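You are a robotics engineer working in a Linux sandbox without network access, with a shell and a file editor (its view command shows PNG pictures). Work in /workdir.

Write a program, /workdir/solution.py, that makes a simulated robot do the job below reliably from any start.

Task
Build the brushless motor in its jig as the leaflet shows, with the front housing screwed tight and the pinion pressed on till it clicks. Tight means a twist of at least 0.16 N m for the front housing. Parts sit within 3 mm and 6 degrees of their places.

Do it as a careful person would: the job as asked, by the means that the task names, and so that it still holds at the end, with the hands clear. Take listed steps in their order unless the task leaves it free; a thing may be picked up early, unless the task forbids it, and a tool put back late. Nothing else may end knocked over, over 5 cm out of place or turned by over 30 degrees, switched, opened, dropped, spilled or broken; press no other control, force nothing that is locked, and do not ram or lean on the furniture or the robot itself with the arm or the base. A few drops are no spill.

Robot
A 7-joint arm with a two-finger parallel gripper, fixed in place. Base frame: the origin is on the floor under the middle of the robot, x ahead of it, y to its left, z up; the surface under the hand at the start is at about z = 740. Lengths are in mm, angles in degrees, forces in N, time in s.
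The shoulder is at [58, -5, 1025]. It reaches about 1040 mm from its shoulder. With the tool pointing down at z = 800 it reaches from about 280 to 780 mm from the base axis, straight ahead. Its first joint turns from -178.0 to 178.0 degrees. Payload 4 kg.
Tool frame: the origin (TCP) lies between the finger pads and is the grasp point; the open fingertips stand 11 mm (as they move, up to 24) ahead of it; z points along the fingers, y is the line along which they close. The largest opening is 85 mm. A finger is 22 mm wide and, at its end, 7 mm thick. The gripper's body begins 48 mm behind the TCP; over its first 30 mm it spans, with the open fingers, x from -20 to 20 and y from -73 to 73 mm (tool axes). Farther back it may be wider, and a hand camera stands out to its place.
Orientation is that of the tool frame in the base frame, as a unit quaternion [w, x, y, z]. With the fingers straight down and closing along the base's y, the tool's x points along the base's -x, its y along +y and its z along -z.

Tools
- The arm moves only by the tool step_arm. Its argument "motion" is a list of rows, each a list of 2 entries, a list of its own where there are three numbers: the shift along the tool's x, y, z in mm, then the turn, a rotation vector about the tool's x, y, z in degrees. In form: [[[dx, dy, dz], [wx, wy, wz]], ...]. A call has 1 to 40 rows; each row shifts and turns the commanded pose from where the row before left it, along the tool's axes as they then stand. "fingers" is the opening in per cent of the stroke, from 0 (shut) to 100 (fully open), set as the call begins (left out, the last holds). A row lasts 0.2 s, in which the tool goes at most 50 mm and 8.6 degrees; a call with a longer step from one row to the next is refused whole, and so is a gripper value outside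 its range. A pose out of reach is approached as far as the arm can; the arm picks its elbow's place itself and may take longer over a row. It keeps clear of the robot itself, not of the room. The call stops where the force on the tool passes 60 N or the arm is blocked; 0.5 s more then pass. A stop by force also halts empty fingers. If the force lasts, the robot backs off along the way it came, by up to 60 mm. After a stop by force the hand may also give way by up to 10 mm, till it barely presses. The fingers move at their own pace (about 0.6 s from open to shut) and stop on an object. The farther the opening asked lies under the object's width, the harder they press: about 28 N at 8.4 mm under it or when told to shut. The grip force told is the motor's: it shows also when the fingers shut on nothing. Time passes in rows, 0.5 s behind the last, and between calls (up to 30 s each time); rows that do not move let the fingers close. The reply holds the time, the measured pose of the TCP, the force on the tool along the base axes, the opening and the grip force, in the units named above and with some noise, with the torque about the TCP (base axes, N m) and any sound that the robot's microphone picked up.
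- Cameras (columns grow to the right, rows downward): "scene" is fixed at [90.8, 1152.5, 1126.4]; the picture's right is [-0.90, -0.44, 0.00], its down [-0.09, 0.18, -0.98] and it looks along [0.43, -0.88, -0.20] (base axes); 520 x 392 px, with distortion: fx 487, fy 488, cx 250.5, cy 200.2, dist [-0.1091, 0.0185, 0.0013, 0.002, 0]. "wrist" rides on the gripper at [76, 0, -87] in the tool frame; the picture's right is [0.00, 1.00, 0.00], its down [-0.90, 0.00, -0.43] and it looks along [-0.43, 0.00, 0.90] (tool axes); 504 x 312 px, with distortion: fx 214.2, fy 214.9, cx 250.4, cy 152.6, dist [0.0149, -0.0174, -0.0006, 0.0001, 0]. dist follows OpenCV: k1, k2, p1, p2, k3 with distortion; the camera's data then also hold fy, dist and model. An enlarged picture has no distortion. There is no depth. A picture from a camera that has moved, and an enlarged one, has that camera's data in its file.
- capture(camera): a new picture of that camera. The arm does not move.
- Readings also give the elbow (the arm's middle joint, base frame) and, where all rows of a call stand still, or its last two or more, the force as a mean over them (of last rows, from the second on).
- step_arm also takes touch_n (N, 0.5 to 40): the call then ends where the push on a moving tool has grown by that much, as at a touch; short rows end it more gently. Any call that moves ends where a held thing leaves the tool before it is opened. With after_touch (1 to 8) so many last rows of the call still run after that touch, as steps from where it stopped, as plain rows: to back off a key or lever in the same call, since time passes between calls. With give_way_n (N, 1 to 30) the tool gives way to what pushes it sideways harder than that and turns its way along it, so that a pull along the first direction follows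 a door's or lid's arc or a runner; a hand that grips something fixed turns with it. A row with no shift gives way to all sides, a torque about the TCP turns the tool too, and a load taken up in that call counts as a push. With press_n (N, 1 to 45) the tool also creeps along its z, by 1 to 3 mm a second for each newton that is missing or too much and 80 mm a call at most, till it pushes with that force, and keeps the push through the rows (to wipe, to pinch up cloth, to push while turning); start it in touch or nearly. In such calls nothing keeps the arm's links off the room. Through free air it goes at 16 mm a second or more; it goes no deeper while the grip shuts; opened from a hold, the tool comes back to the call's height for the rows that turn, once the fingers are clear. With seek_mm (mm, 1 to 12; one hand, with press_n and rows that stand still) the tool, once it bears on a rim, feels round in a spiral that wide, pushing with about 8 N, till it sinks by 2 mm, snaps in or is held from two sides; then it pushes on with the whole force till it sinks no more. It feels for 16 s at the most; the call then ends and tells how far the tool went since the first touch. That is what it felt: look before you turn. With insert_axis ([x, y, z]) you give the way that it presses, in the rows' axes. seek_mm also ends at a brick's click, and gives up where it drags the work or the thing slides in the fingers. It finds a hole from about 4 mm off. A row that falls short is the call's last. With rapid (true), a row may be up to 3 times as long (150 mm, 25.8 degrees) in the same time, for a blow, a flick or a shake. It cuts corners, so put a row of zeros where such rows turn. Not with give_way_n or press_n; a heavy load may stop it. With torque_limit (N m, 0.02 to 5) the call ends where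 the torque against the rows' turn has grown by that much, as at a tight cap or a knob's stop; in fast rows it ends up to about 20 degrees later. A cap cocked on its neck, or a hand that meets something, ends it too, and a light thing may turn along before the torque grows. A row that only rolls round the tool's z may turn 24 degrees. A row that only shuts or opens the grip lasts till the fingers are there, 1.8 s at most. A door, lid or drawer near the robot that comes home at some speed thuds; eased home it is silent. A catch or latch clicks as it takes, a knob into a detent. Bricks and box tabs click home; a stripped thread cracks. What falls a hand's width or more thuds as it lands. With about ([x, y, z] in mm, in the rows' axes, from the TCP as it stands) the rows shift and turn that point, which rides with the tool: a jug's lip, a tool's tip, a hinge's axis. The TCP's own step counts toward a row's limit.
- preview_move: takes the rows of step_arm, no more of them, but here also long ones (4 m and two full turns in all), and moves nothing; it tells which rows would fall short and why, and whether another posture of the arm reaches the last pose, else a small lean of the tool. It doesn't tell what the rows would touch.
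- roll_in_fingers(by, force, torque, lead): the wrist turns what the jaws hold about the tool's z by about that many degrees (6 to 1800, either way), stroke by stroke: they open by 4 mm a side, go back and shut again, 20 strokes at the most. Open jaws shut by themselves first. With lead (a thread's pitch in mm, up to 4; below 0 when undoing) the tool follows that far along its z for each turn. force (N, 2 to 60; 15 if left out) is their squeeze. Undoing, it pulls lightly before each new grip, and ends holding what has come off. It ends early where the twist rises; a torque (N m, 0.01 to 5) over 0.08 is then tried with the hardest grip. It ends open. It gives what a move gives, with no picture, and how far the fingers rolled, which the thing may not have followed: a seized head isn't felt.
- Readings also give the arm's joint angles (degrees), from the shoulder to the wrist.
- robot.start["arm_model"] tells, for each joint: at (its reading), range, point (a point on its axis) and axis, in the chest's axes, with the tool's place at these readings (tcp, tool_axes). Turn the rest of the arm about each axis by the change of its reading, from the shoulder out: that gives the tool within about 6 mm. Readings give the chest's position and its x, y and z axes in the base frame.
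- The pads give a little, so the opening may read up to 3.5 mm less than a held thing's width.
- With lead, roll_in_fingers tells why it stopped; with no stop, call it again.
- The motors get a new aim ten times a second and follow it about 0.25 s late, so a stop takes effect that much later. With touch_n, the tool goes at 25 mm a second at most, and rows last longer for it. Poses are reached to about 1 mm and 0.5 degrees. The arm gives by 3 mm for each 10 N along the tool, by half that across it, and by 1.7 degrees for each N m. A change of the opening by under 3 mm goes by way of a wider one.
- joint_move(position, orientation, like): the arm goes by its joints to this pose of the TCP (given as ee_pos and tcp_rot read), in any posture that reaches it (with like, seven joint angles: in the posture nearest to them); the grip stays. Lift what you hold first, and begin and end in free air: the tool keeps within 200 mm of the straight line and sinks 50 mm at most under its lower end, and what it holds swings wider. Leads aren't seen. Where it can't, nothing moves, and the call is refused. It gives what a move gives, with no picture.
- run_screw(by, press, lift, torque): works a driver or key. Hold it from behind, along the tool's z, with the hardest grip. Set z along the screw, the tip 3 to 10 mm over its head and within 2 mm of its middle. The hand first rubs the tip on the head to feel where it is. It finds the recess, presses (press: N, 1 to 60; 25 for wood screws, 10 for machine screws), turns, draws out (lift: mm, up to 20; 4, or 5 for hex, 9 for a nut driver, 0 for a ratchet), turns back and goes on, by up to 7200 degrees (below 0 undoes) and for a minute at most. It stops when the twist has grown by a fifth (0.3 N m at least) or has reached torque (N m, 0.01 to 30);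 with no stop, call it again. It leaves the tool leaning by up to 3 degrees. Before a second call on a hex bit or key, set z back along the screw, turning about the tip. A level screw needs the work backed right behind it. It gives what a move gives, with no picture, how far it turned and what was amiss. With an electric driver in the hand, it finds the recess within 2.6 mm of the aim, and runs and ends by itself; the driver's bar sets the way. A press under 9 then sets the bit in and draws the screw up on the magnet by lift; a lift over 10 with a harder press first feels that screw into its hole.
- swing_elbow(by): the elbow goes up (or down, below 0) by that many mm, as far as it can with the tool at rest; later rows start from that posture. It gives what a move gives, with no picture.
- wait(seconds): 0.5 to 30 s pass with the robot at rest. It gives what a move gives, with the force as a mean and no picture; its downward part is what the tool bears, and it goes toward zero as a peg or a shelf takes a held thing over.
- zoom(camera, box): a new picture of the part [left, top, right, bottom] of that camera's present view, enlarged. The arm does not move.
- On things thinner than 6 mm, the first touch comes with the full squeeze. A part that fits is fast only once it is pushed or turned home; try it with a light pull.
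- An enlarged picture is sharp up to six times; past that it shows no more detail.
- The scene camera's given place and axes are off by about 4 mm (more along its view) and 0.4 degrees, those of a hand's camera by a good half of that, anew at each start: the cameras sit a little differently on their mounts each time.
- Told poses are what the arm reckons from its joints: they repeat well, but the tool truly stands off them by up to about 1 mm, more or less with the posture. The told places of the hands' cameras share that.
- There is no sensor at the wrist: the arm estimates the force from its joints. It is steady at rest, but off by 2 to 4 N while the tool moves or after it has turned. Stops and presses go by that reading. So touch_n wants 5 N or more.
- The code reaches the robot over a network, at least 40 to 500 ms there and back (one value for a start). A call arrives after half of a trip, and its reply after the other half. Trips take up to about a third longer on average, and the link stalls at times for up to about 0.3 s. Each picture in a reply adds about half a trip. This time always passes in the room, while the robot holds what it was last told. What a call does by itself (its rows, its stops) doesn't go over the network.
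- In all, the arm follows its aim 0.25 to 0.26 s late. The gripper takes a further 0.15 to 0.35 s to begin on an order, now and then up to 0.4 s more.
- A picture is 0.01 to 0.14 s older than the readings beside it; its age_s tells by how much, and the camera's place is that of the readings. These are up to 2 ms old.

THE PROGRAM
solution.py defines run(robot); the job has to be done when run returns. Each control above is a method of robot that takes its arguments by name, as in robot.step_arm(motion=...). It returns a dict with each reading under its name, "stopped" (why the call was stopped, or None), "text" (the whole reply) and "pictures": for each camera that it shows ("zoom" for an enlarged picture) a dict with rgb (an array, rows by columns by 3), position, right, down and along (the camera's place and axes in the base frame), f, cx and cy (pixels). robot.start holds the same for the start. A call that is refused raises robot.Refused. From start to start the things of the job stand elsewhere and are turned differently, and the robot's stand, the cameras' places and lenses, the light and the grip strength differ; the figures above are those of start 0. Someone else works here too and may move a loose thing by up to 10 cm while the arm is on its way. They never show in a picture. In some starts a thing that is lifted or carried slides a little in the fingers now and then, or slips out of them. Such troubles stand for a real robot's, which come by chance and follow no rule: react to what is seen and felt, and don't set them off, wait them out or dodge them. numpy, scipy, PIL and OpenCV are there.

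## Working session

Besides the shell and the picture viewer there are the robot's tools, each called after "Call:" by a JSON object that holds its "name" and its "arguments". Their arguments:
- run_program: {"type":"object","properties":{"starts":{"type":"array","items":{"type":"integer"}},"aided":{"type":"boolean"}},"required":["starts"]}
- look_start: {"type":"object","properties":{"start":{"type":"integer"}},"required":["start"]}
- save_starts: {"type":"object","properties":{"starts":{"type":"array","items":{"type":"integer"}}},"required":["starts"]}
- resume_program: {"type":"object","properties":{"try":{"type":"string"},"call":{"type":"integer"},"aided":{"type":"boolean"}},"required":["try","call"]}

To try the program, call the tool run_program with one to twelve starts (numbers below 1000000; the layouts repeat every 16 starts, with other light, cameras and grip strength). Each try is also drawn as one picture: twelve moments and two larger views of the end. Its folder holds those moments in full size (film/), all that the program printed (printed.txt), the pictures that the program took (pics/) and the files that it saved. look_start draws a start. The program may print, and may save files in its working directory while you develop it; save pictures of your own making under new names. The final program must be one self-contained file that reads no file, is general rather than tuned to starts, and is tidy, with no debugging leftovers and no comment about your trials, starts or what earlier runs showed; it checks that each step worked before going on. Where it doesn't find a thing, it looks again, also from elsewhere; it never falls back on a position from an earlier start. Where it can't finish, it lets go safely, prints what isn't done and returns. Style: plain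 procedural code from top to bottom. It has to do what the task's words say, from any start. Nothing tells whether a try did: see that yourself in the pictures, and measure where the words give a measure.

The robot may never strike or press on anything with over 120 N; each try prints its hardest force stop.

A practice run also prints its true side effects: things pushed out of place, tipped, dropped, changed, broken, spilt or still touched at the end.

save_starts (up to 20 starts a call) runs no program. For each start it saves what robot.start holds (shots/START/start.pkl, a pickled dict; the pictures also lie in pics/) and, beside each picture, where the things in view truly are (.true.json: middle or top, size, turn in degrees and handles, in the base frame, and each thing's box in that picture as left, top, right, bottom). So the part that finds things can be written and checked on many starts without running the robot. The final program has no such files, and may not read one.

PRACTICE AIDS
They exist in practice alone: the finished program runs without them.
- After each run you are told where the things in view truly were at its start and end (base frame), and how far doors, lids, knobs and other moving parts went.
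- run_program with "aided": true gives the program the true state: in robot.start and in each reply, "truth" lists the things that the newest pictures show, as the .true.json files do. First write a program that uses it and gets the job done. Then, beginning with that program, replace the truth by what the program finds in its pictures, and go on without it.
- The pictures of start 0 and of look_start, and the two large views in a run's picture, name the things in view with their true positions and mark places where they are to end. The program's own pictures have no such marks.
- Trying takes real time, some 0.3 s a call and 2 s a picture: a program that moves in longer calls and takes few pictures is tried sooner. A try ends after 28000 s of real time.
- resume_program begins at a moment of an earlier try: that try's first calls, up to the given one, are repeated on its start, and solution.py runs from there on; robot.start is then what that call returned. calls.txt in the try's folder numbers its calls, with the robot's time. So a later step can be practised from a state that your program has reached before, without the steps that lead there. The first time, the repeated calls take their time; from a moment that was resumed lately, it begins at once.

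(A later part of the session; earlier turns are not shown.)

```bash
    first = bearing(S.p - S.shoulder)
    for azimuth in sorted(first + np.arange(-200, 200, 18), key=lambda a: abs(a - first) + abs(a) / 3):
        if abs(azimuth) > 105:
            continue
        view = survey_from(azimuth)
        for jig in sorted(sightings("jig", view, (), on_the_table), key=lambda jig: -jig.score):
            jig = body("jig", at_height(jig.p, TABLE)) if jig.score > 0.33 else None
            ring = jig and jig.p + grid(([1, 0, 0], [-32, 32]), ([0, 1, 0], [-32, 32]), (UP, [PLATE[2]]))
            if jig and np.nansum(colour_at([view], "plate", ring)) > 1.5:
                return jig
    raise Stuck("the jig is nowhere to be seen")


def survey():
    """Finds the jig, the leaflet behind it and the parts round it."""
    jig = find_jig()
    out = bearing(jig.p - S.shoulder)
    for offset in np.arange(-48, 49, 16) * (1 if bearing(S.p - S.shoulder) < out else -1):
        survey_from(out + offset + 4)
    S.jig_axes = plate_axes(jig, S.survey)
    S.leaflet = leaflet_foot(jig, S.jig_axes, S.survey)
    S.things["jig"] = jig
    found = [part for name in STEPS for part in candidates(name, S.survey)[:3]]
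    for part in sorted(found, key=lambda part: -part.score):
        if part.name not in S.things and all(flat_distance(middle(part), middle(p)) > 16 for p in S.things.values()):
            S.things[part.name] = part


def measure_jig():
    """Looks at the empty jig from three sides, which also tells how the camera truly sits on the hand."""
    jig, views, sights = S.things["jig"], [], []
    steps = np.arange(-14, 15.0)
    for roll in (-120, 0, 120):
        look_down_on(jig.p, 135, rolls=[roll])
        views.append(picture_of(surface(jig), 14))
        poses = [moved(jig, dz * UP) for dz in (-6, -3, 0, 3, 6)]
        sights.append(recognise(poses, views[-1:], (), grid(([1, 0, 0], steps), ([0, 1, 0], steps)), (3, 3, 3, 0.01, 0.01)))
    if min(sight.score for sight in sights) < 0.45:
        raise Again("the jig isn't where it was seen")
    S.things["jig"] = calibrate(sights, views)
    for view in S.survey:
        mount(view, S.mount)


def inspect(name, place, levels=(0,)):
    """Looks closely for a part near a place, resting at one of the levels above the table; None if it isn't there."""
    shape, foot = SHAPES[name], at_height(place, TABLE)
    reach = max(shape.radius, shape.height / 2)
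    frame = foot + grid(([1, 0, 0], [-reach, reach]), ([0, 1, 0], [-reach, reach]),
                        (UP, [levels[0], levels[-1] + shape.height]))
    views = look_twice(frame, 12)
    steps = np.arange(-15, 16, 1.5)
    shifts = grid(([1, 0, 0], steps), ([0, 1, 0], steps), (UP, [-8, -4, 0, 4, 9]))
    poses = [pose for level in levels for pose in resting_poses(name, foot + (level + 8) * UP, True)]
    part = recognise(poses, views, built(), shifts, tries=6)
    if part.score < GOOD_FIT:
        return None
    if name in REVERSIBLE and part.R[2, 2] < 0:
        part = moved(part, 0, turn(part.R[:, 0], 180))
    if angle(part.R[:, 2], UP) < 2.5:
        part = fit(moved(part, 0, turn_onto(part.R[:, 2], UP)), views, built(), (2, 2, 2, 0.01, 0.01), (1, 0.7))
    S.things[name] = part
    return part


def locate(name):
    """Finds a part: where it was last, then round there, on the jig, and at last all over the table."""
    jig, last = S.things["jig"], S.things.get(name)
    on_jig = np.arange(15, top_of_build() - TABLE + 10, 18)
    last = last and middle(last)
    if last is not None:
        near_jig = flat_distance(last, jig.p) < 45
        part = inspect(name, last, on_jig if near_jig else (0,))
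        if part:
            return part
        del S.things[name]
    centre = jig.p if last is None else last
    out, home = bearing(centre - S.shoulder), bearing(jig.p - S.shoulder)
    rounds = [[(out + 4, 570)], [(out - 10, 570), (out + 18, 570)],
              [(home + a, 600) for a in range(-56, 65, 15)], [(home + a, 400) for a in range(66, -67, -22)]]
    for stations in rounds:
        views = [survey_from(np.clip(azimuth, -110, 110), radius) for azimuth, radius in stations]
        for guess in [part for part in candidates(name, views)[:3] if part.score > 0.38 or len(stations) > 2]:
            close = flat_distance(middle(guess), jig.p) < 90
            part = inspect(name, middle(guess), (0, 18) if close else (0,))
            if part:
                return part
    part = inspect(name, jig.p, on_jig)
    if part:
        return part
    raise Stuck(f"the {name} is nowhere to be seen")


def find_again(part, view, others, spread):
    """Fits a part that should be about where it is expected; searches a little if it isn't."""
    seen = fit(part, [view], others, spread)
    if seen.score < GOOD_FIT + 0.1:
        steps = np.arange(-7, 8.0)
        shifts = grid(([1, 0, 0], steps), ([0, 1, 0], steps))
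        seen = max(seen, recognise([part], [view], others, shifts, spread), key=lambda p: p.score)
    return seen


# ---------------------------------------------------------------- handling

def open_and_leave(opening):
    """Lets go and draws the fingers back till they are clear of what they held."""
    part = from_tool(S.held, S.p, S.R)
    S.things[part.name], S.held = part, None
    set_fingers(opening)
    back = max(0, tip_reach(S.width) - ((surface(part) - S.p) @ S.R[:, 2]).min())
    move(S.aim_p - min(back + 12, 60) * S.aim_R[:, 2], step=8)


def pick(part, grip):
    """Grips a part and lifts it clear."""
    name, along = part.name, grip.R[:, 2]
    offset = grip.p - middle(part)
    back = np.clip(tip_reach(grip.width) - ((surface(part) - grip.p) @ along).min() + 14, 25, 60)
    if abs(S.width - grip.opening) > 2:
        set_fingers(grip.opening)
    travel(grip.p - back * along, grip.R)
    for stage in ("above", "around"):
        part = find_again(part, picture_of(surface(part), 8), built(), (3, 3, 0.1, 0.1, 0.1))
        if part.score < GOOD_FIT - 0.08:
            move(grip.p - back * along, step=8)
            raise Again(f"the {name} is no longer where it was")
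        S.things[name], goal = part, middle(part) + offset
        if stage == "around":
            settle(at_height(goal, max(goal[2], S.p[2])))
            break
        settle(goal - back * along)
        if not move(goal, step=3, touch_n=7):
            short = (goal - S.p) @ along
            move(S.p - (1.2 if short < 2 else back) * along, step=4)
            if short >= 2:
                tips = [[0, side * (grip.opening / 2 + 4), tip_reach(grip.opening) - short] for side in (-1, 1)]
                S.bumps.append(goal + np.array(tips) @ grip.R.T)
                raise Again(f"the fingers met something beside the {name}")
    set_fingers(0)
    if not -4 < S.width - grip.width < 2:
        set_fingers(grip.opening)
        move(S.aim_p - back * along, step=8)
        raise Again(f"the fingers didn't close on the {name}")
    held = to_tool(part, S.p, S.R)
    S.held = moved(held, middle(held) * [0, -1, 0], turn_onto(held.R[:, 2], held.R[:, 2] * [1, 0, 1]))
    S.held_width = S.width
    threaded = flat_distance(part.p, S.things["jig"].p) < 12
    move(S.aim_p + max(22, threaded * (top_of_build() + 8 - part.p[2])) * UP, step=6)
    check_hold()


def see_hold(view):
    """Checks how the part lies in the fingers, and follows it if it has slid."""
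    part = from_tool(S.held, S.p, S.R)
    ray, side = unit(middle(part) - view.eye), S.R[:, 1]
    axes = np.array([np.cross(side, ray), side, ray]).T
    seen = fit(part, [view], (), (2, 1, 0.05, 0.4, 0.4), axes=axes)
    if seen.score < GOOD_FIT + 0.1 or np.linalg.norm(middle(seen) - middle(part)) > 1.3:
        poses = [moved(part, -drop * UP, turn(side, a)) for drop in (0, 3, 6, 10) for a in (0, -5, 5, -11, 11, -20, 20)]
        shifts = grid((axes[:, 0], np.arange(-6, 6.1, 0.6)), (side, [-0.6, 0, 0.6]))
        slid = recognise(poses, [view], (), shifts, (2, 2, 2, 4, 4), 6)
        if slid.score > seen.score + 0.03:
            seen = slid
    if seen.score < GOOD_FIT - 0.1:
        return False
    S.held = to_tool(seen, S.p, S.R)
    return True


def set_down():
    """Stands the held part on a bare place on the table, as upright as the hand allows."""
    name = S.held.name
    tilt, lift = tilt_when_set_down(S.held, S.width)
    points = obstacles(name)
    for spot in free_spots(name, S.p):
        cost, p, R = best_placing(S.held, S.width, spot + lift * UP, 50, points, TABLE - 2, min(tilt, 96))
        if cost < 25:
            break
    else:
        raise Stuck(f"there is no room to put the {name} down")
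    travel(p + 45 * UP, R)
    move(p + 20 * UP, step=8, touch_n=8)
    move(p - 4 * UP, step=1.5, touch_n=6)
    check_hold()
    move(S.p + 0.8 * UP)
    open_and_leave(min(85, S.width + 12))


def over_target(target, level):
    """The tool pose that holds the part upright with its underside at a level over the target."""
    R = turn_onto(S.aim_R @ S.held.R[:, 2], UP) @ S.aim_R
    return at_height(target, S.things["jig"].p[2] + level) - R @ S.held.p, R


def held_level():
    return (S.p + S.R @ S.held.p)[2] - S.things["jig"].p[2]


def lower_to(level):
    """Lowers the held part till it is at a level or bears on something."""
    move(S.aim_p + (level - held_level()) * UP, step=2, touch_n=7)
    check_hold()
    return held_level() < level + 3


def feel_for_hole():
    down = S.R.T @ -UP
    note(S.robot.step_arm(motion=[STILL] * 2, press_n=9, seek_mm=4, insert_axis=down.tolist()))
    check_hold()


def insert():
    """Puts the held part in its place in the jig and lets go."""
    name = S.held.name
    job, jig = STEPS[name], S.things["jig"]
    cost, p, R = placing_in_jig(S.held, S.width)
    if cost == np.inf:
        return set_down()
    above = top_of_build() + 14
    travel(p + (above - (p + R @ S.held.p)[2]) * UP, R)
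    landmark = S.things[job.landmark]
    view = picture_of(np.concatenate([surface(from_tool(S.held, S.p, S.R)), surface(landmark)]), 5)
    if not see_hold(view):
        return set_down()
    others = [part for part in built() if part is not landmark] + [from_tool(S.held, S.p, S.R)]
    seen = find_again(landmark, view, others, (2, 2, 0.05, 0.01, 0.01))
    target = (seen.p - landmark.p) * (seen.score > 0.4) + jig.p
    if name == "cooling fan":
        target += S.things["rotor"].p + S.things["rotor"].R[:, 2] * SHAPES["rotor"].height - jig.p
    settle(*over_target(target, above - jig.p[2] - 8))
    for catch in job.catches:
        if held_level() > catch + 8 and lower_to(catch + 3) and catch == job.catches[0]:
            settle(*over_target(target, catch + 3))
        goal = max(job.release, catch - 7)
        if not lower_to(goal):
            feel_for_hole()
    if not lower_to(job.release) and name != "pinion":
        move(S.p + (above - jig.p[2] - held_level()) * UP, step=5)
        check_hold()
        return set_down()
    if S.reply["stopped"]:
        move(S.p + 0.8 * UP)
    open_and_leave(min(85, S.width + 12))


# ---------------------------------------------------------------- the steps in the jig

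def look_at_build(name, level):
    """Measures the build anew, and the part that should be at a level in it; None if that isn't there."""
    part = body(name, S.things["jig"].p + level * UP)
    landmark = S.things["front housing" if "front housing" in S.done else "jig"]
    views = look_twice(np.concatenate([surface(part), surface(landmark)]), 6)
    others = [thing for thing in built() if thing is not landmark]
    seen = fit(landmark, views, others + [part], (2, 2, 0.05, 0.01, 0.01))
    if seen.score > GOOD_FIT:
        for thing in built() + [part]:
            thing.p = thing.p + (seen.p - landmark.p) * [1, 1, 0] * (thing is not landmark)
        landmark.p = at_height(seen.p, landmark.p[2])
    steps = np.arange(-2, 2.1, 1.0)
    shifts = grid(([1, 0, 0], steps), ([0, 1, 0], steps), (UP, np.arange(-2, 14.0)))
    part = max(fit(part, views, built(), (1, 1, 2, 2, 2)), recognise([part], views, built(), shifts, (1, 1, 2, 2, 2)),
               key=lambda part: part.score)
    if part.score < GOOD_FIT:
        return None
    S.things[name] = part
    return part


def height_over_seat(part):
    """How far a part stands above its seat; infinite if it is askew or beside it."""
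    jig = S.things["jig"]
    if part is None or flat_distance(middle(part), jig.p) > 2.5 or angle(part.R[:, 2], UP) > 5:
        return np.inf
    return part.p[2] - jig.p[2] - STEPS[part.name].seat


def upright_pose(p, width, name):
    """Fingers straight down at p, rolled so that the hand is clear and the wrist has room."""
    points, now = obstacles(name), S.reply["joint angles"][6]
    return max((tool_pose(p, roll) for roll in sorted(range(-120, 121, 30), key=lambda roll: abs(roll - now))),
               key=lambda R: min(10, round(clearance(p, R, width, points, TABLE))))


def push_home(part, force):
    """Presses on top of a part with the shut fingers."""
    p = part.p + part.R[:, 2] * part.shape.height + tip_reach(0) * UP
    set_fingers(0)
    travel(p + 16 * UP, upright_pose(p, 0, part.name))
    settle(p + 3 * UP)
    note(S.robot.step_arm(motion=[STILL] * 12, press_n=force))
    move(at_height(S.p, p[2] + 20), step=6)


def screw_tight(housing):
    """Screws the housing down, then twists with the hardest grip till the fingers slide on it."""
    job = STEPS[housing.name]
    p = (housing.p + S.things["jig"].p) / 2
    p[2] = housing.p[2] + job.low + tip_reach(job.width)
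    set_fingers(job.width + 16)
    travel(p + 45 * UP, upright_pose(p, job.width + 16, housing.name))
    if not move(p + 5 * UP, step=4, touch_n=7):
        raise Again("the fingers met something beside the front housing")
    settle(p)
    for _ in range(5):
        if note(S.robot.roll_in_fingers(by=1200, lead=1.5, torque=0.22, force=20))["stopped"]:
            break
    move(S.p + 45 * UP, step=8)


def twist_check(housing):
    """Twists the housing on with the hardest grip; True once it stands still while the fingers slide round it."""
    job = STEPS[housing.name]
    p = at_height(housing.p, housing.p[2] + job.low + tip_reach(job.width))
    set_fingers(job.width + 12)
    travel(p + 45 * UP, tool_pose(p, 0))
    move(p + 5 * UP, step=5, touch_n=7)
    settle(p)
    for _ in range(4):
        before = fit(housing, [picture_of(surface(housing), 5)], built(), (1, 1, 0.5, 0.1, 0.1))
        set_fingers(0)
        note(S.robot.step_arm(motion=[[[0, 0, 0], [0, 0, 2]]] * 12, torque_limit=0.6))
        set_fingers(job.width + 12)
        after = fit(housing, [picture_of(surface(housing), 5)], built(), (1, 1, 0.5, 0.1, 0.1))
        turned = (bearing(before.R[:, 0]) - bearing(after.R[:, 0]) + 20) % 60 - 20
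        if turned < 8 and min(before.score, after.score) > GOOD_FIT:
            break
    move(S.p + 45 * UP, step=8)
    return turned < 8


def finish(part):
    """Does what a part needs once it is on its way into the jig; True when it is home."""
    name, job = part.name, STEPS[part.name]
    if name == "front housing":
        if height_over_seat(part) > 7.5:
            return False
        screw_tight(part)
        part = look_at_build(name, job.seat)
        return height_over_seat(part) < 1.2 and twist_check(part)
    if name == "pinion" and "snap" not in S.sounds and height_over_seat(part) < 12:
        for force in (15, 25, 40):
            push_home(part, force)
            if "snap" in S.sounds:
                break
        part = look_at_build(name, job.seat)
    return abs(height_over_seat(part)) < 1.8


def install(name):
    """Works on one part till it is seen to be home, from wherever it is found."""
    job = STEPS[name]
    S.sounds, S.bumps, part = "", [], None
    for _ in range(12):
        try:
            if S.held is not None:
                set_down()
            part = part or locate(name)
            if height_over_seat(part) < 12 and finish(part):
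                return
            part = S.things[name]
            grip = plan_grasp(part)
            if grip is None:
                if flat_distance(middle(part), S.things["jig"].p) > 8:
                    raise Stuck(f"there is no way to grip the {name}")
                push_home(part, 8)
            else:
                pick(part, grip)
                insert() if grip.direct else set_down()
            in_jig = flat_distance(middle(S.things[name]), S.things["jig"].p) < 8
            part = look_at_build(name, max(job.seat, job.release + 1) if name == "front housing" else job.seat) if in_jig else None
        except Again as trouble:
            print(f"{trouble}; looking again")
            part = None
    raise Stuck(f"the {name} doesn't go into its place")


def clear_hand():
    """Puts down whatever is still held and takes the hand up and away."""
    try:
        if S.held is not None:
            set_down()
        if "jig" in S.things:
            p = at_height(S.shoulder + 480 * heading(bearing(S.p - S.shoulder)), TABLE + 260)
            travel(p, tool_pose(p, np.clip(S.reply["joint angles"][6], -150, 150)))
    except (Again, Stuck, S.robot.Refused) as trouble:
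        print(trouble)


def run(robot):
    start = robot.start
    S.robot, S.sounds, S.held, S.leaflet, S.mount = robot, "", None, None, np.zeros(6)
    S.things, S.done, S.survey, S.bumps = {}, [], [], []
    S.shoulder = np.array(start["chest position"], float) + [60, 0, 0]
    note(start)
    first = make_view(start["pictures"]["wrist"], S.p, S.R, S.width)
    S.lens = SimpleNamespace(eye=(first.eye - S.p) @ S.R, axes=S.R.T @ first.axes, f=first.f, centre=first.centre,
                             size=first.size)
    try:
        survey()
        measure_jig()
        for name in STEPS:
            install(name)
            S.done.append(name)
            print(f"the {name} is in place")
    except (Again, Stuck, robot.Refused) as trouble:
        print(f"{trouble}. Not done: {', '.join(name for name in STEPS if name not in S.done)}")
    clear_hand()
E
sed -i 's/^PLATE = np.array.*/&\nGOOD_FIT = 0.48/' src/e_find.py
cat > src/dev.py <<'E'


# ======== development only
import pickle, time, traceback, functools
_L = open('dev.txt', 'w')
_V = []
_T = {}
def dl(*a):
    print('%6.1f' % S.reply['time_s'], *a, file=_L, flush=True)
def _fmt(x):
    if isinstance(x, SimpleNamespace) and hasattr(x, 'shape'):
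        t = _T.get(x.name)
        e = '' if t is None or not hasattr(x, 'score') or abs(x.p[2]) < 300 else ' err%s t%d' % ((middle(x) - t['centre'] - (x.name == 'jig') * 0).round(1).tolist(), t.get('tilt', 0))
        return '<%s %s tilt %.1f s %.2f%s>' % (x.name, middle(x).round(1).tolist(), angle(x.R[:, 2], UP), x.score, e)
    if isinstance(x, SimpleNamespace) and hasattr(x, 'opening'):
        return '<grip lean %d slant %.0f roll %.0f open %d cost %.0f direct %s>' % (x.lean, angle(x.R[:, 2], -UP), posture(x.p, x.R)[6], x.opening, x.cost, x.direct)
    if isinstance(x, SimpleNamespace): return '<>'
    if isinstance(x, np.ndarray): return str(x.round(1).tolist()) if x.size <= 6 else '[..]'
    if isinstance(x, (list, tuple)): return '[' + ','.join(_fmt(y) for y in x[:3]) + ']'
    if isinstance(x, (float, np.floating)): return '%.2f' % x
    return str(x)
def _wrap(name, args=True):
    f = globals()[name]
    @functools.wraps(f)
    def g(*a, **k):
        t = time.process_time()
        try:
            r = f(*a, **k)
        except Exception as e:
            dl(name, 'RAISED', repr(e)); raise
        dl(name, _fmt(a[0]) if args and a else '', '->', _fmt(r), '(%.1fs)' % (time.process_time() - t) if time.process_time() - t > 1.5 else '', ('held ' + _fmt(S.held) + ' world ' + _fmt(from_tool(S.held, S.p, S.R))) if S.held is not None and name in ('see_hold', 'pick') else '')
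        return r
    globals()[name] = g
for _n in ['inspect', 'plan_grasp', 'find_again', 'see_hold', 'look_at_build', 'lower_to', 'feel_for_hole', 'set_down', 'twist_check', 'push_home', 'screw_tight', 'candidates', 'find_jig']:
    _wrap(_n)
for _n in ['pick', 'insert', 'calibrate', 'leaflet_foot']:
    _wrap(_n, False)
class _Robot:
    def __init__(s, r): s.r = r; s.start = r.start; s.Refused = r.Refused; s.n = 0
    def __getattr__(s, name):
        def call(**k):
            s.n += 1
            r = getattr(s.r, name)(**k)
            for t in r.get('truth') or []: _T[{'motor jig': 'jig', 'brass pinion': 'pinion'}.get(t['name'], t['name'])] = t
            extra = [l for l in r['text'].split('\n') if l.split(':')[0] not in ('time_s', 'ee_pos', 'tcp_rot', 'contact_force', 'moment', 'grip_width', 'finger_force', 'joint angles', 'elbow', "joints allow a turn about the tool's z of", 'chest position', 'chest axes', 'mean force')]
            if name == 'zoom':
                _V.append(dict(n=s.n, pic=r['pictures']['zoom'], p=S.p, R=S.R, width=S.width, truth=r.get('truth'), mount=S.mount.copy(), held=S.held and (S.held.name, S.held.p, S.held.R), things={k: (v.p.copy(), v.R.copy()) for k, v in S.things.items()}, done=list(S.done)))
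                dl('   #%d zoom %d' % (s.n, len(_V) - 1))
            elif extra or 'touch_n' in k or 'press_n' in k or 'fingers' in k or 'torque_limit' in k:
                dl('   #%d' % s.n, name, {a: b for a, b in k.items() if a not in ('motion', 'like', 'orientation')}, r['ee_pos'], 'F', r['contact_force'], 'Mz', r['moment'][2], 'w', r['grip_width'], r['finger_force'], 'q', np.round(r['joint angles']).astype(int).tolist(), *extra)
            return r
        return call
_run = run
def run(robot):
    try:
        _run(_Robot(robot))
    except Exception:
        print(traceback.format_exc()[-900:])
    finally:
        dl('mount', S.mount.round(2))
        pickle.dump(_V, open('log.pkl', 'wb'))
E
cat > build.sh <<'E'
#!/bin/bash
cd /workdir; cat src/a_head.py src/b_motion.py src/c_shapes.py src/d_vision.py src/e_find.py src/f_plan.py src/g_job.py > solution.py
[ "$1" = final ] || cat src/dev.py $1 >> solution.py
python -c "import ast;ast.parse(open('solution.py').read())" && wc -l solution.py
E
chmod +x build.sh; sed -i '/least_squares/d' src/a_head.py; ./build.sh
sed -i "s/\['e_find','f_plan'\]/['e_find','f_plan','g_job']/" vlib.py
cat > /tmp/t8.py <<'E'
exec(open('/workdir/vlib.py').read())
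k=int(sys.argv[1])
for d in RUNS[k::2]:
    L=load(d); T=truths(d); S.survey=[vw(e) for e in L if e['tag']=='survey'][1:]; t=time.time(); S.bumps=[]; S.reply={'joint angles':[0,0,0,0,0,0,-90]}; S.held=None
    jig=from_truth(T['jig']); S.jig_axes=plate_axes(jig,S.survey); S.leaflet=leaflet_foot(jig,S.jig_axes,S.survey); lf=T['motor leaflet']
    out=['yaw %.1f foot %.0f/%.0f %.1f'%(wrap(bearing(S.jig_axes[:,0])-T['jig']['yaw']-90),(S.leaflet[0]-jig.p)@S.jig_axes[:,0],(S.leaflet[0]-lf['centre'])@heading(lf['yaw']+90),wrap(bearing(S.leaflet[1][:,0])-lf['yaw']-90))]
    S.things={'jig':jig}; S.done=[]
    st=np.arange(-14,15,1.4); sh=grid(([1,0,0],st),([0,1,0],st),(UP,[-8,-4,0,4,9]))
    for n in STEPS:
        S.things[n]=from_truth(T[n])
        if T[n]['tilt']>1: S.things[n]=recognise(resting_poses(n,at_height(T[n]['centre'],748),True),[vw(e) for e in L if nm(e['tag'])==n],(),sh)
    for n in STEPS:
        g=plan_grasp(S.things[n]); s=n.split()[-1][:4]+(' NONE' if g is None else ' %d/%.0f r%.0f c%.0f%s'%(g.lean,angle(g.R[:,2],-UP),posture(g.p,g.R)[6],g.cost,'' if g.direct else ' RELOC'))
        if g and not g.direct:
            h=to_tool(S.things[n],g.p,g.R); s+=' %s spots %d'%(tilt_when_set_down(h,g.width)[0],len(list(free_spots(n,g.p))))
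        out.append(s); S.things[n]=body(n,jig.p+STEPS[n].seat*UP); S.done.append(n)
    print(d[-3:],' | '.join(out),'%.0fs'%(time.time()-t),flush=True)
E
export OMP_NUM_THREADS=1 OPENBLAS_NUM_THREADS=1; python /tmp/t8.py 0 > /tmp/o0 & python /tmp/t8.py 1 > /tmp/o1; wait; sort /tmp/o0 /tmp/o1
```

```text
1435 solution.py
100 yaw 2.9 foot 171/-92 -0.1 | disc 0/0 r-90 c3 | stat 15/15 r-19 c12 | roto 0/0 r-90 c0 | fan 0/0 r-90 c2 | hous 0/0 r-90 c1 | sink 0/0 r-90 c3 | pini 0/0 r-90 c1 8s
101 yaw -1.0 foot 174/-94 1.0 | disc 0/0 r-105 c4 | stat 0/0 r-90 c0 | roto 5/5 r-16 c5 | fan 0/0 r-90 c2 | hous 0/0 r-90 c1 | sink 0/0 r-135 c4 | pini 0/0 r-90 c1 8s
102 yaw -3.9 foot 165/-92 0.1 | disc 15/13 r28 c16 | stat 0/0 r-90 c0 | roto 0/0 r-90 c0 | fan 0/0 r-90 c2 | hous 0/0 r-90 c1 | sink 0/0 r-90 c3 | pini 0/0 r-90 c1 9s
103 yaw -0.0 foot 174/-91 -1.0 | disc 0/0 r-90 c3 | stat 0/0 r-90 c0 | roto 0/0 r-90 c0 | fan 0/0 r-90 c2 | hous 0/0 r-90 c1 | sink 0/0 r-45 c4 | pini 0/0 r-90 c1 8s
104 yaw -0.4 foot 177/-94 0.6 | disc 0/0 r-90 c3 | stat 0/0 r-90 c0 | roto 10/10 r-34 c8 | fan 0/0 r-90 c2 | hous 0/0 r-90 c1 | sink 0/0 r-90 c3 | pini 0/0 r-90 c1 7s
105 yaw 0.6 foot 156/-95 -0.4 | disc 0/0 r-90 c3 | stat 0/0 r-90 c2 | roto 0/0 r-90 c0 | fan 0/0 r-90 c2 | hous 0/0 r-90 c1 | sink 10/10 r-34 c10 | pini 0/0 r-90 c1 7s
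106 yaw -0.4 foot 159/-96 0.6 | disc 30/12 r-14 c49 RELOC 0 spots 9 | stat 0/0 r-90 c0 | roto 0/0 r-105 c0 | fan 0/0 r-90 c2 | hous 75/15 r62 c96 RELOC 16 spots 8 | sink 0/0 r-90 c3 | pini 0/0 r-90 c1 9s
107 yaw -1.0 foot 174/-95 -1.0 | disc 0/0 r-90 c3 | stat 0/0 r-90 c0 | roto 0/0 r-90 c0 | fan 0/0 r-90 c2 | hous 0/0 r-90 c1 | sink 0/0 r-90 c3 | pini 0/0 r-90 c1 8s
108 yaw -1.9 foot 168/-93 -0.9 | disc 0/0 r-90 c3 | stat 0/0 r-90 c0 | roto 0/0 r-90 c0 | fan 0/0 r-90 c2 | hous 0/0 r-90 c1 | sink 30/17 r-7 c53 RELOC 0 spots 8 | pini 0/0 r-90 c1 8s
109 yaw -0.8 foot 171/-93 -0.8 | disc 0/0 r-90 c7 | stat 0/0 r-90 c0 | roto 0/0 r-90 c0 | fan 0/0 r-90 c2 | hous 0/0 r-90 c1 | sink 0/0 r-90 c4 | pini 5/5 r-16 c7 7s
110 yaw 0.2 foot 168/-94 -0.8 | disc 0/0 r-90 c3 | stat 0/0 r-90 c0 | roto 0/0 r-90 c0 | fan 0/0 r-90 c2 | hous 0/0 r-90 c1 | sink 0/0 r-90 c3 | pini 0/0 r-90 c1 7s
111 yaw -2.9 foot 162/-95 0.1 | disc 0/0 r-90 c3 | stat 0/0 r-90 c0 | roto 0/0 r-90 c0 | fan 0/0 r-90 c2 | hous 0/0 r-90 c1 | sink 0/0 r-90 c3 | pini 0/0 r-90 c1 7s
112 yaw 1.7 foot 165/-95 0.7 | disc 5/5 r-16 c11 | stat 0/0 r-30 c1 | roto 0/0 r-90 c0 | fan 0/0 r-90 c2 | hous 0/0 r-90 c1 | sink 0/0 r-90 c3 | pini 0/0 r-90 c1 7s
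113 yaw -1.9 foot 162/-91 -0.9 | disc 0/0 r-90 c3 | stat 0/0 r-90 c0 | roto 0/0 r-90 c0 | fan 0/0 r-90 c2 | hous 0/0 r-90 c1 | sink 5/5 r-32 c7 | pini 0/0 r-90 c1 7s
114 yaw -0.3 foot 174/-95 -0.3 | disc 0/0 r-90 c6 | stat 30/30 r-47 c55 RELOC 0 spots 19 | roto 0/0 r-90 c0 | fan 0/0 r-90 c2 | hous 0/0 r-90 c1 | sink 0/0 r-90 c5 | pini 0/0 r-90 c1 7s
115 yaw -3.0 foot 165/-91 -1.0 | disc 0/0 r-90 c3 | stat 0/0 r-90 c0 | roto NONE | fan 0/0 r-90 c2 | hous 0/0 r-90 c1 | sink 0/0 r-90 c3 | pini 0/0 r-90 c1 8s
```

```bash
cd /workdir && cat build.sh && cat src/a_head.py src/b_motion.py src/c_shapes.py
```

```text
#!/bin/bash
cd /workdir; cat src/a_head.py src/b_motion.py src/c_shapes.py src/d_vision.py src/e_find.py src/f_plan.py src/g_job.py > solution.py
[ "$1" = final ] || cat src/dev.py $1 >> solution.py
python -c "import ast;ast.parse(open('solution.py').read())" && wc -l solution.py
"""Builds the brushless motor in its jig, in the order of the leaflet."""
import itertools
from types import SimpleNamespace

import cv2
import numpy as np
from scipy.spatial.transform import Rotation

UP = np.array([0.0, 0.0, 1.0])
DOWN = np.diag([-1.0, 1.0, -1.0])
STILL = [[0, 0, 0], [0, 0, 0]]
UPPER_ARM, FOREARM, HAND = 420.8, 314.4, 309.5
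TABLE = 740.0

S = SimpleNamespace()


    """A step went wrong in a way that a new look and a new try may mend."""


class Stuck(Exception):
    """The job can't be carried on."""


# ---------------------------------------------------------------- geometry

def unit(v):
    return np.asarray(v, float) / max(np.linalg.norm(v), 1e-9)


def turn(axis, degrees):
    return Rotation.from_rotvec(unit(axis) * np.radians(degrees)).as_matrix()


def turn_onto(a, b):
    """The shortest rotation that takes direction a to direction b."""
    axis = np.cross(a, b)
    if np.linalg.norm(axis) < 1e-9:
        axis = np.cross(a, [0.6, 0.8, 0.01])
    return turn(axis, angle(a, b))


def angle(a, b):
    return np.degrees(np.arctan2(np.linalg.norm(np.cross(a, b)), np.dot(a, b)))


def heading(degrees):
    return np.array([np.cos(np.radians(degrees)), np.sin(np.radians(degrees)), 0.0])


def bearing(v):
    return np.degrees(np.arctan2(v[1], v[0]))


def wrap(degrees):
    return (degrees + 180.0) % 360.0 - 180.0


def at_height(p, z):
    return np.array([p[0], p[1], z], float)


def flat_distance(a, b):
    return float(np.hypot(a[0] - b[0], a[1] - b[1]))


# ---------------------------------------------------------------- the arm

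def posture(p, R):
    """Joint angles for a tool pose with the elbow up, or None if it is out of easy reach."""
    wrist = p - HAND * R[:, 2] - S.shoulder
    span = np.linalg.norm(wrist)
    if not 260 < span < UPPER_ARM + FOREARM - 9 or np.hypot(*wrist[:2]) < 120:
        return None
    j1 = bearing(wrist)
    j4 = np.arccos((span ** 2 - UPPER_ARM ** 2 - FOREARM ** 2) / (2 * UPPER_ARM * FOREARM))
    j2 = np.arccos(wrist[2] / span) - np.arctan2(FOREARM * np.sin(j4), UPPER_ARM + FOREARM * np.cos(j4))
    W = (turn(UP, j1) @ turn([0, 1, 0], np.degrees(j2 + j4))).T @ R
    j5, j6 = -bearing(W[:, 2]), angle(W[:, 2], UP)
    j7 = wrap(180 - bearing([-W[2, 0], W[2, 1]]))
    return np.array([j1, np.degrees(j2), 0.0, np.degrees(j4), j5, j6, j7])


def reachable(p, R):
    q = posture(p, R)
    return q is not None and abs(q[4]) < 100 and 10 < q[5] < 111 and abs(q[6]) < 166


def tool_pose(place, roll):
    """Fingers straight down over a place, with the last joint at the angle roll."""
    return turn(UP, bearing(place - S.shoulder) + roll - 180) @ DOWN


def note(reply, free=False):
    """Takes in a reply; keeps an estimate of the commanded pose, from which the next rows count."""
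    S.reply = reply
    w, x, y, z = reply["tcp_rot"]
    S.p, S.R = np.array(reply["ee_pos"], float), Rotation.from_quat([x, y, z, w]).as_matrix()
    S.width = reply["grip_width"]
    S.sounds += " ".join(line for line in reply["text"].splitlines() if line.startswith("heard"))
    if free and not reply["stopped"] and np.linalg.norm(S.p - S.aim_p) < 2.5:
        S.aim_p = S.aim_p + 0.25 * (S.p - S.aim_p)
        S.aim_R = S.aim_R @ Rotation.from_rotvec(0.25 * Rotation.from_matrix(S.aim_R.T @ S.R).as_rotvec()).as_matrix()
    else:
        S.aim_p, S.aim_R = S.p.copy(), S.R.copy()
    return reply


def lean_and_yaw(p, R):
    """Splits an orientation into a lean and a yaw that is unwound as the last joint is."""
    lean = turn_onto(-UP, R[:, 2])
    yaw, out = bearing((lean.T @ R @ DOWN)[:, 0]), bearing(p - S.shoulder)
    q = posture(within_reach(p, R), R)
    near = out - 180 + (wrap(yaw - out + 180) if q is None else q[6])
    return Rotation.from_matrix(lean).as_rotvec(degrees=True), near + wrap(yaw - near)


def within_reach(p, R):
    """The place p, drawn toward the shoulder as far as the arm's length needs."""
    wrist = p - HAND * R[:, 2] - S.shoulder
    over = np.hypot(*wrist[:2]) - np.sqrt(max((UPPER_ARM + FOREARM - 12) ** 2 - wrist[2] ** 2, 0))
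    return p - max(over, 0) * heading(bearing(wrist))


def between(start, end, step, lean_step, yaw_step):
    """Poses on a straight line that keep the last joint off its stop."""
    (lean0, yaw0), (lean1, yaw1) = lean_and_yaw(*start), lean_and_yaw(*end)
    if abs(wrap(yaw1 - yaw0)) < 10:
        yaw1 = yaw0 + wrap(yaw1 - yaw0)
    n = np.ceil(max(1, np.linalg.norm(end[0] - start[0]) / step, np.linalg.norm(lean1 - lean0) / lean_step,
                    abs(yaw1 - yaw0) / yaw_step))
    return [(start[0] + t * (end[0] - start[0]),
             Rotation.from_rotvec(lean0 + t * (lean1 - lean0), degrees=True).as_matrix()
             @ turn(UP, yaw0 + t * (yaw1 - yaw0)) @ DOWN) for t in np.arange(1, n + 1) / n]


def move(p, R=None, step=25.0, **options):
    """Moves the tool on a straight line; returns False if it was stopped on the way."""
    p, R = np.array(p, float), S.aim_R if R is None else R
    poses = between((S.aim_p, S.aim_R), (p, R), step, min(5, step), min(6, 2 * step))
    for first in range(0, len(poses), 40):
        rows = []
        for p1, R1 in poses[first:first + 40]:
            shift = S.aim_R.T @ (p1 - S.aim_p)
            twist = Rotation.from_matrix(S.aim_R.T @ R1).as_rotvec(degrees=True)
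            rows.append([shift.tolist(), twist.tolist()])
            S.aim_p, S.aim_R = p1, R1
        if note(S.robot.step_arm(motion=rows, **options), free=True)["stopped"]:
            return False
    return np.linalg.norm(S.p - p) < 4


def jump(p, R):
    """Goes to a pose by the joints, with the elbow up; returns False if it didn't get there."""
    q = posture(p, R)
    if q is None:
        return move(p, R)
    try:
        S.aim_p, S.aim_R = p, R
        quaternion = np.roll(Rotation.from_matrix(R).as_quat(), 1)
        note(S.robot.joint_move(position=p.tolist(), orientation=quaternion.tolist(), like=q.tolist()), free=True)
    except S.robot.Refused:
        S.aim_p, S.aim_R = S.p, S.R
        return move(p, R)
    return not S.reply["stopped"] and np.linalg.norm(S.p - p) < 4


def settle(p, R=None):
    """Goes to a pose close by and takes out what the joints' friction leaves over."""
    R = S.aim_R if R is None else R
    move(p, R, step=6)
    for _ in range(4):
        if flat_distance(S.p, p) < 0.3 or S.reply["stopped"]:
            break
        move(S.aim_p + 0.7 * at_height(p - S.p, 0), R)


def set_fingers(width):
    note(S.robot.step_arm(motion=[STILL] * 3, fingers=float(np.clip(width / 0.85, 0, 100))), free=True)


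# ---------------------------------------------------------------- shapes

def make_shape(rings, teeth=None, holes=None):
    """A turned part as a stack of rings (inner radius, outer radius, bottom, top, colour).

    teeth are (rings, count, root radius, width at the root, width at the tip), holes (count, circle, radius).
    The marks are points on the edges with their tangents: "fine" for a near look, "rough" for a blurred one.
    """
    def circle(centre, r):
        return [(centre + r * heading(a), heading(a + 90)) for a in np.linspace(0, 360, int(8 + 2.6 * r), endpoint=False)]

    rims, height, period = set(), max(ring[3] for ring in rings), 0
    for k, (inner, outer, bottom, top, _) in enumerate(rings):
        rims |= {(r, z) for r in (inner, 0 if teeth and k in teeth[0] else outer) if r for z in (bottom, top)}
    fine = [mark for r, z in sorted(rims) for mark in circle(z * UP, r)]
    rough = list(fine)
    if holes:
        period = 360 / holes[0]
        fine += [mark for a in np.arange(0, 360, period) for mark in circle(holes[1] * heading(a) + height * UP, holes[2])]
    if teeth:
        toothed, count, root, root_width, tip_width = teeth
        period, tip = 360 / count, rings[toothed[0]][1]
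        blades = tip - root > 5
        for z in (rings[toothed[0]][2], rings[toothed[-1]][3]):
            rough += [] if blades else circle(z * UP, (tip + root) / 2)
            for a in np.arange(0, 360, period):
                out, side = heading(a), heading(a + 90)
                marks = [(tip * out, side), (root * heading(a + period / 2), heading(a + period / 2 + 90))]
                for sign, t in itertools.product((-0.5, 0.5), (0.25, 0.5, 0.75) if blades else (0.5,)):
                    foot, end = root * out + sign * root_width * side, tip * out + sign * tip_width * side
                    marks.append((foot + t * (end - foot), unit(end - foot)))
                marks = [(point + z * UP, tangent) for point, tangent in marks]
                fine += marks
                rough += marks if blades else []
    return SimpleNamespace(rings=np.array([ring[:4] for ring in rings], float), colours=[ring[4] for ring in rings],
                           fine=np.array(fine), rough=np.array(rough), period=period, height=height,
                           radius=max(ring[1] for ring in rings))


SHAPES = {
    "jig": make_shape([(22.5, 30, 19, 36.5, "black"), (18, 22.5, 34, 44, "blue"), (18, 20, 44, 50.1, "steel"),
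                       (0, 18, 19, 34, "blue")]),
    "sensor disc": make_shape([(2.8, 17.4, 0, 3.4, "green"), (4, 8, 3.4, 15.7, "steel")]),
    "stator": make_shape([(10.9, 17.4, 0, 6, "copper"), (10.9, 17.4, 6, 38, "steel"), (10.9, 17.4, 38, 44, "copper")],
                         teeth=((0, 2), 36, 16.4, 1.9, 1)),
    "rotor": make_shape([(0, 2.5, 0, 6, "steel"), (0, 9.7, 6, 34, "black"), (0, 7, 34, 39.6, "brass"),
                         (0, 2.5, 39.6, 73.3, "steel")]),
    "cooling fan": make_shape([(2.9, 15, 0, 1.2, "white"), (2.9, 15, 1.2, 9, "white")], teeth=((1,), 12, 7, 1.3, 1.3)),
    "front housing": make_shape([(20.5, 22.5, 0, 55, "blue"), (7.5, 21.6, 53, 56, "blue"), (3, 7.5, 53, 56, "steel")],
                                holes=(6, 14, 3)),
    "heat sink": make_shape([(22.85, 29, 0, 26, "red")], teeth=((0,), 30, 24.9, 3, 1.1)),
    "pinion": make_shape([(2.6, 8, 0, 6, "brass"), (0, 10, 6, 16, "brass")], teeth=((1,), 18, 8.1, 1.8, 0.8)),
}


def body(name, p, R=None):
    """A part with the middle of its underside at p and its axis along the z of R."""
    return SimpleNamespace(name=name, shape=SHAPES[name], p=np.array(p, float), R=np.eye(3) if R is None else R, score=0.0)


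def middle(part):
    return part.p + part.R[:, 2] * part.shape.height / 2


def moved(part, shift, rotation=None):
    """The part shifted, and turned about its middle."""
    R = part.R if rotation is None else rotation @ part.R
    return body(part.name, middle(part) + shift - R[:, 2] * part.shape.height / 2, R)


def tip_reach(width):
    """How far the fingertips stand ahead of the TCP."""
    return np.sqrt(57.15 ** 2 - (width / 2 - 6.2) ** 2) - 33.15


def finger_boxes(width):
    """Both fingers as boxes (low corner, high corner) in the tool frame."""
    tip, y = tip_reach(width), width / 2
    right = np.array([[[-11, y, tip - 38], [11, y + 7.5, tip]], [[-12, y + 7, tip - 45], [12, y + 16, tip - 8]],
                      [[-16, y + 10, -70], [16, y + 36, tip - 34]], [[-18, y + 20, -80], [18, 73, -46]]])
    left = right * [1, -1, 1]
    left[:, :, 1] = left[:, ::-1, 1].copy()
    return np.concatenate([right, left])


def ring_hits(part, eye, targets):
    """Where each ray from the eye first meets each ring, as a share of the way to its target."""
    o, d = (eye - part.p) @ part.R, (targets - eye) @ part.R
    inner, outer, bottom, top = part.shape.rings.T[:, :, None]
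    a, b, c = d[:, 0] ** 2 + d[:, 1] ** 2 + 1e-9, d[:, :2] @ o[:2], o[:2] @ o[:2]
    with np.errstate(all="ignore"):
        caps = np.array([(bottom - o[2]) / d[:, 2], (top - o[2]) / d[:, 2]])
        wall, bore = np.sqrt(b * b - a * (c - outer ** 2)), np.sqrt(b * b - a * (c - inner ** 2))
        enter, leave = np.maximum(caps.min(0), (-b - wall) / a), np.minimum(caps.max(0), (wall - b) / a)
        enter = np.where(np.abs(a * enter + b) < bore, (bore - b) / a, enter)
        return np.where((enter < leave) & (enter > 0), enter, np.inf)


def hidden_by_fingers(view, targets):
    o, d = (view.eye - view.tool_p) @ view.tool_R, (targets - view.eye) @ view.tool_R + 1e-9
    faces = ((finger_boxes(view.width) + [[-0.8], [0.8]])[:, :, None, :] - o) / d
    enter, leave = faces.min(1).max(2), faces.max(1).min(2)
    return ((enter < leave) & (enter > 0) & (enter < 0.995)).any(0)
```

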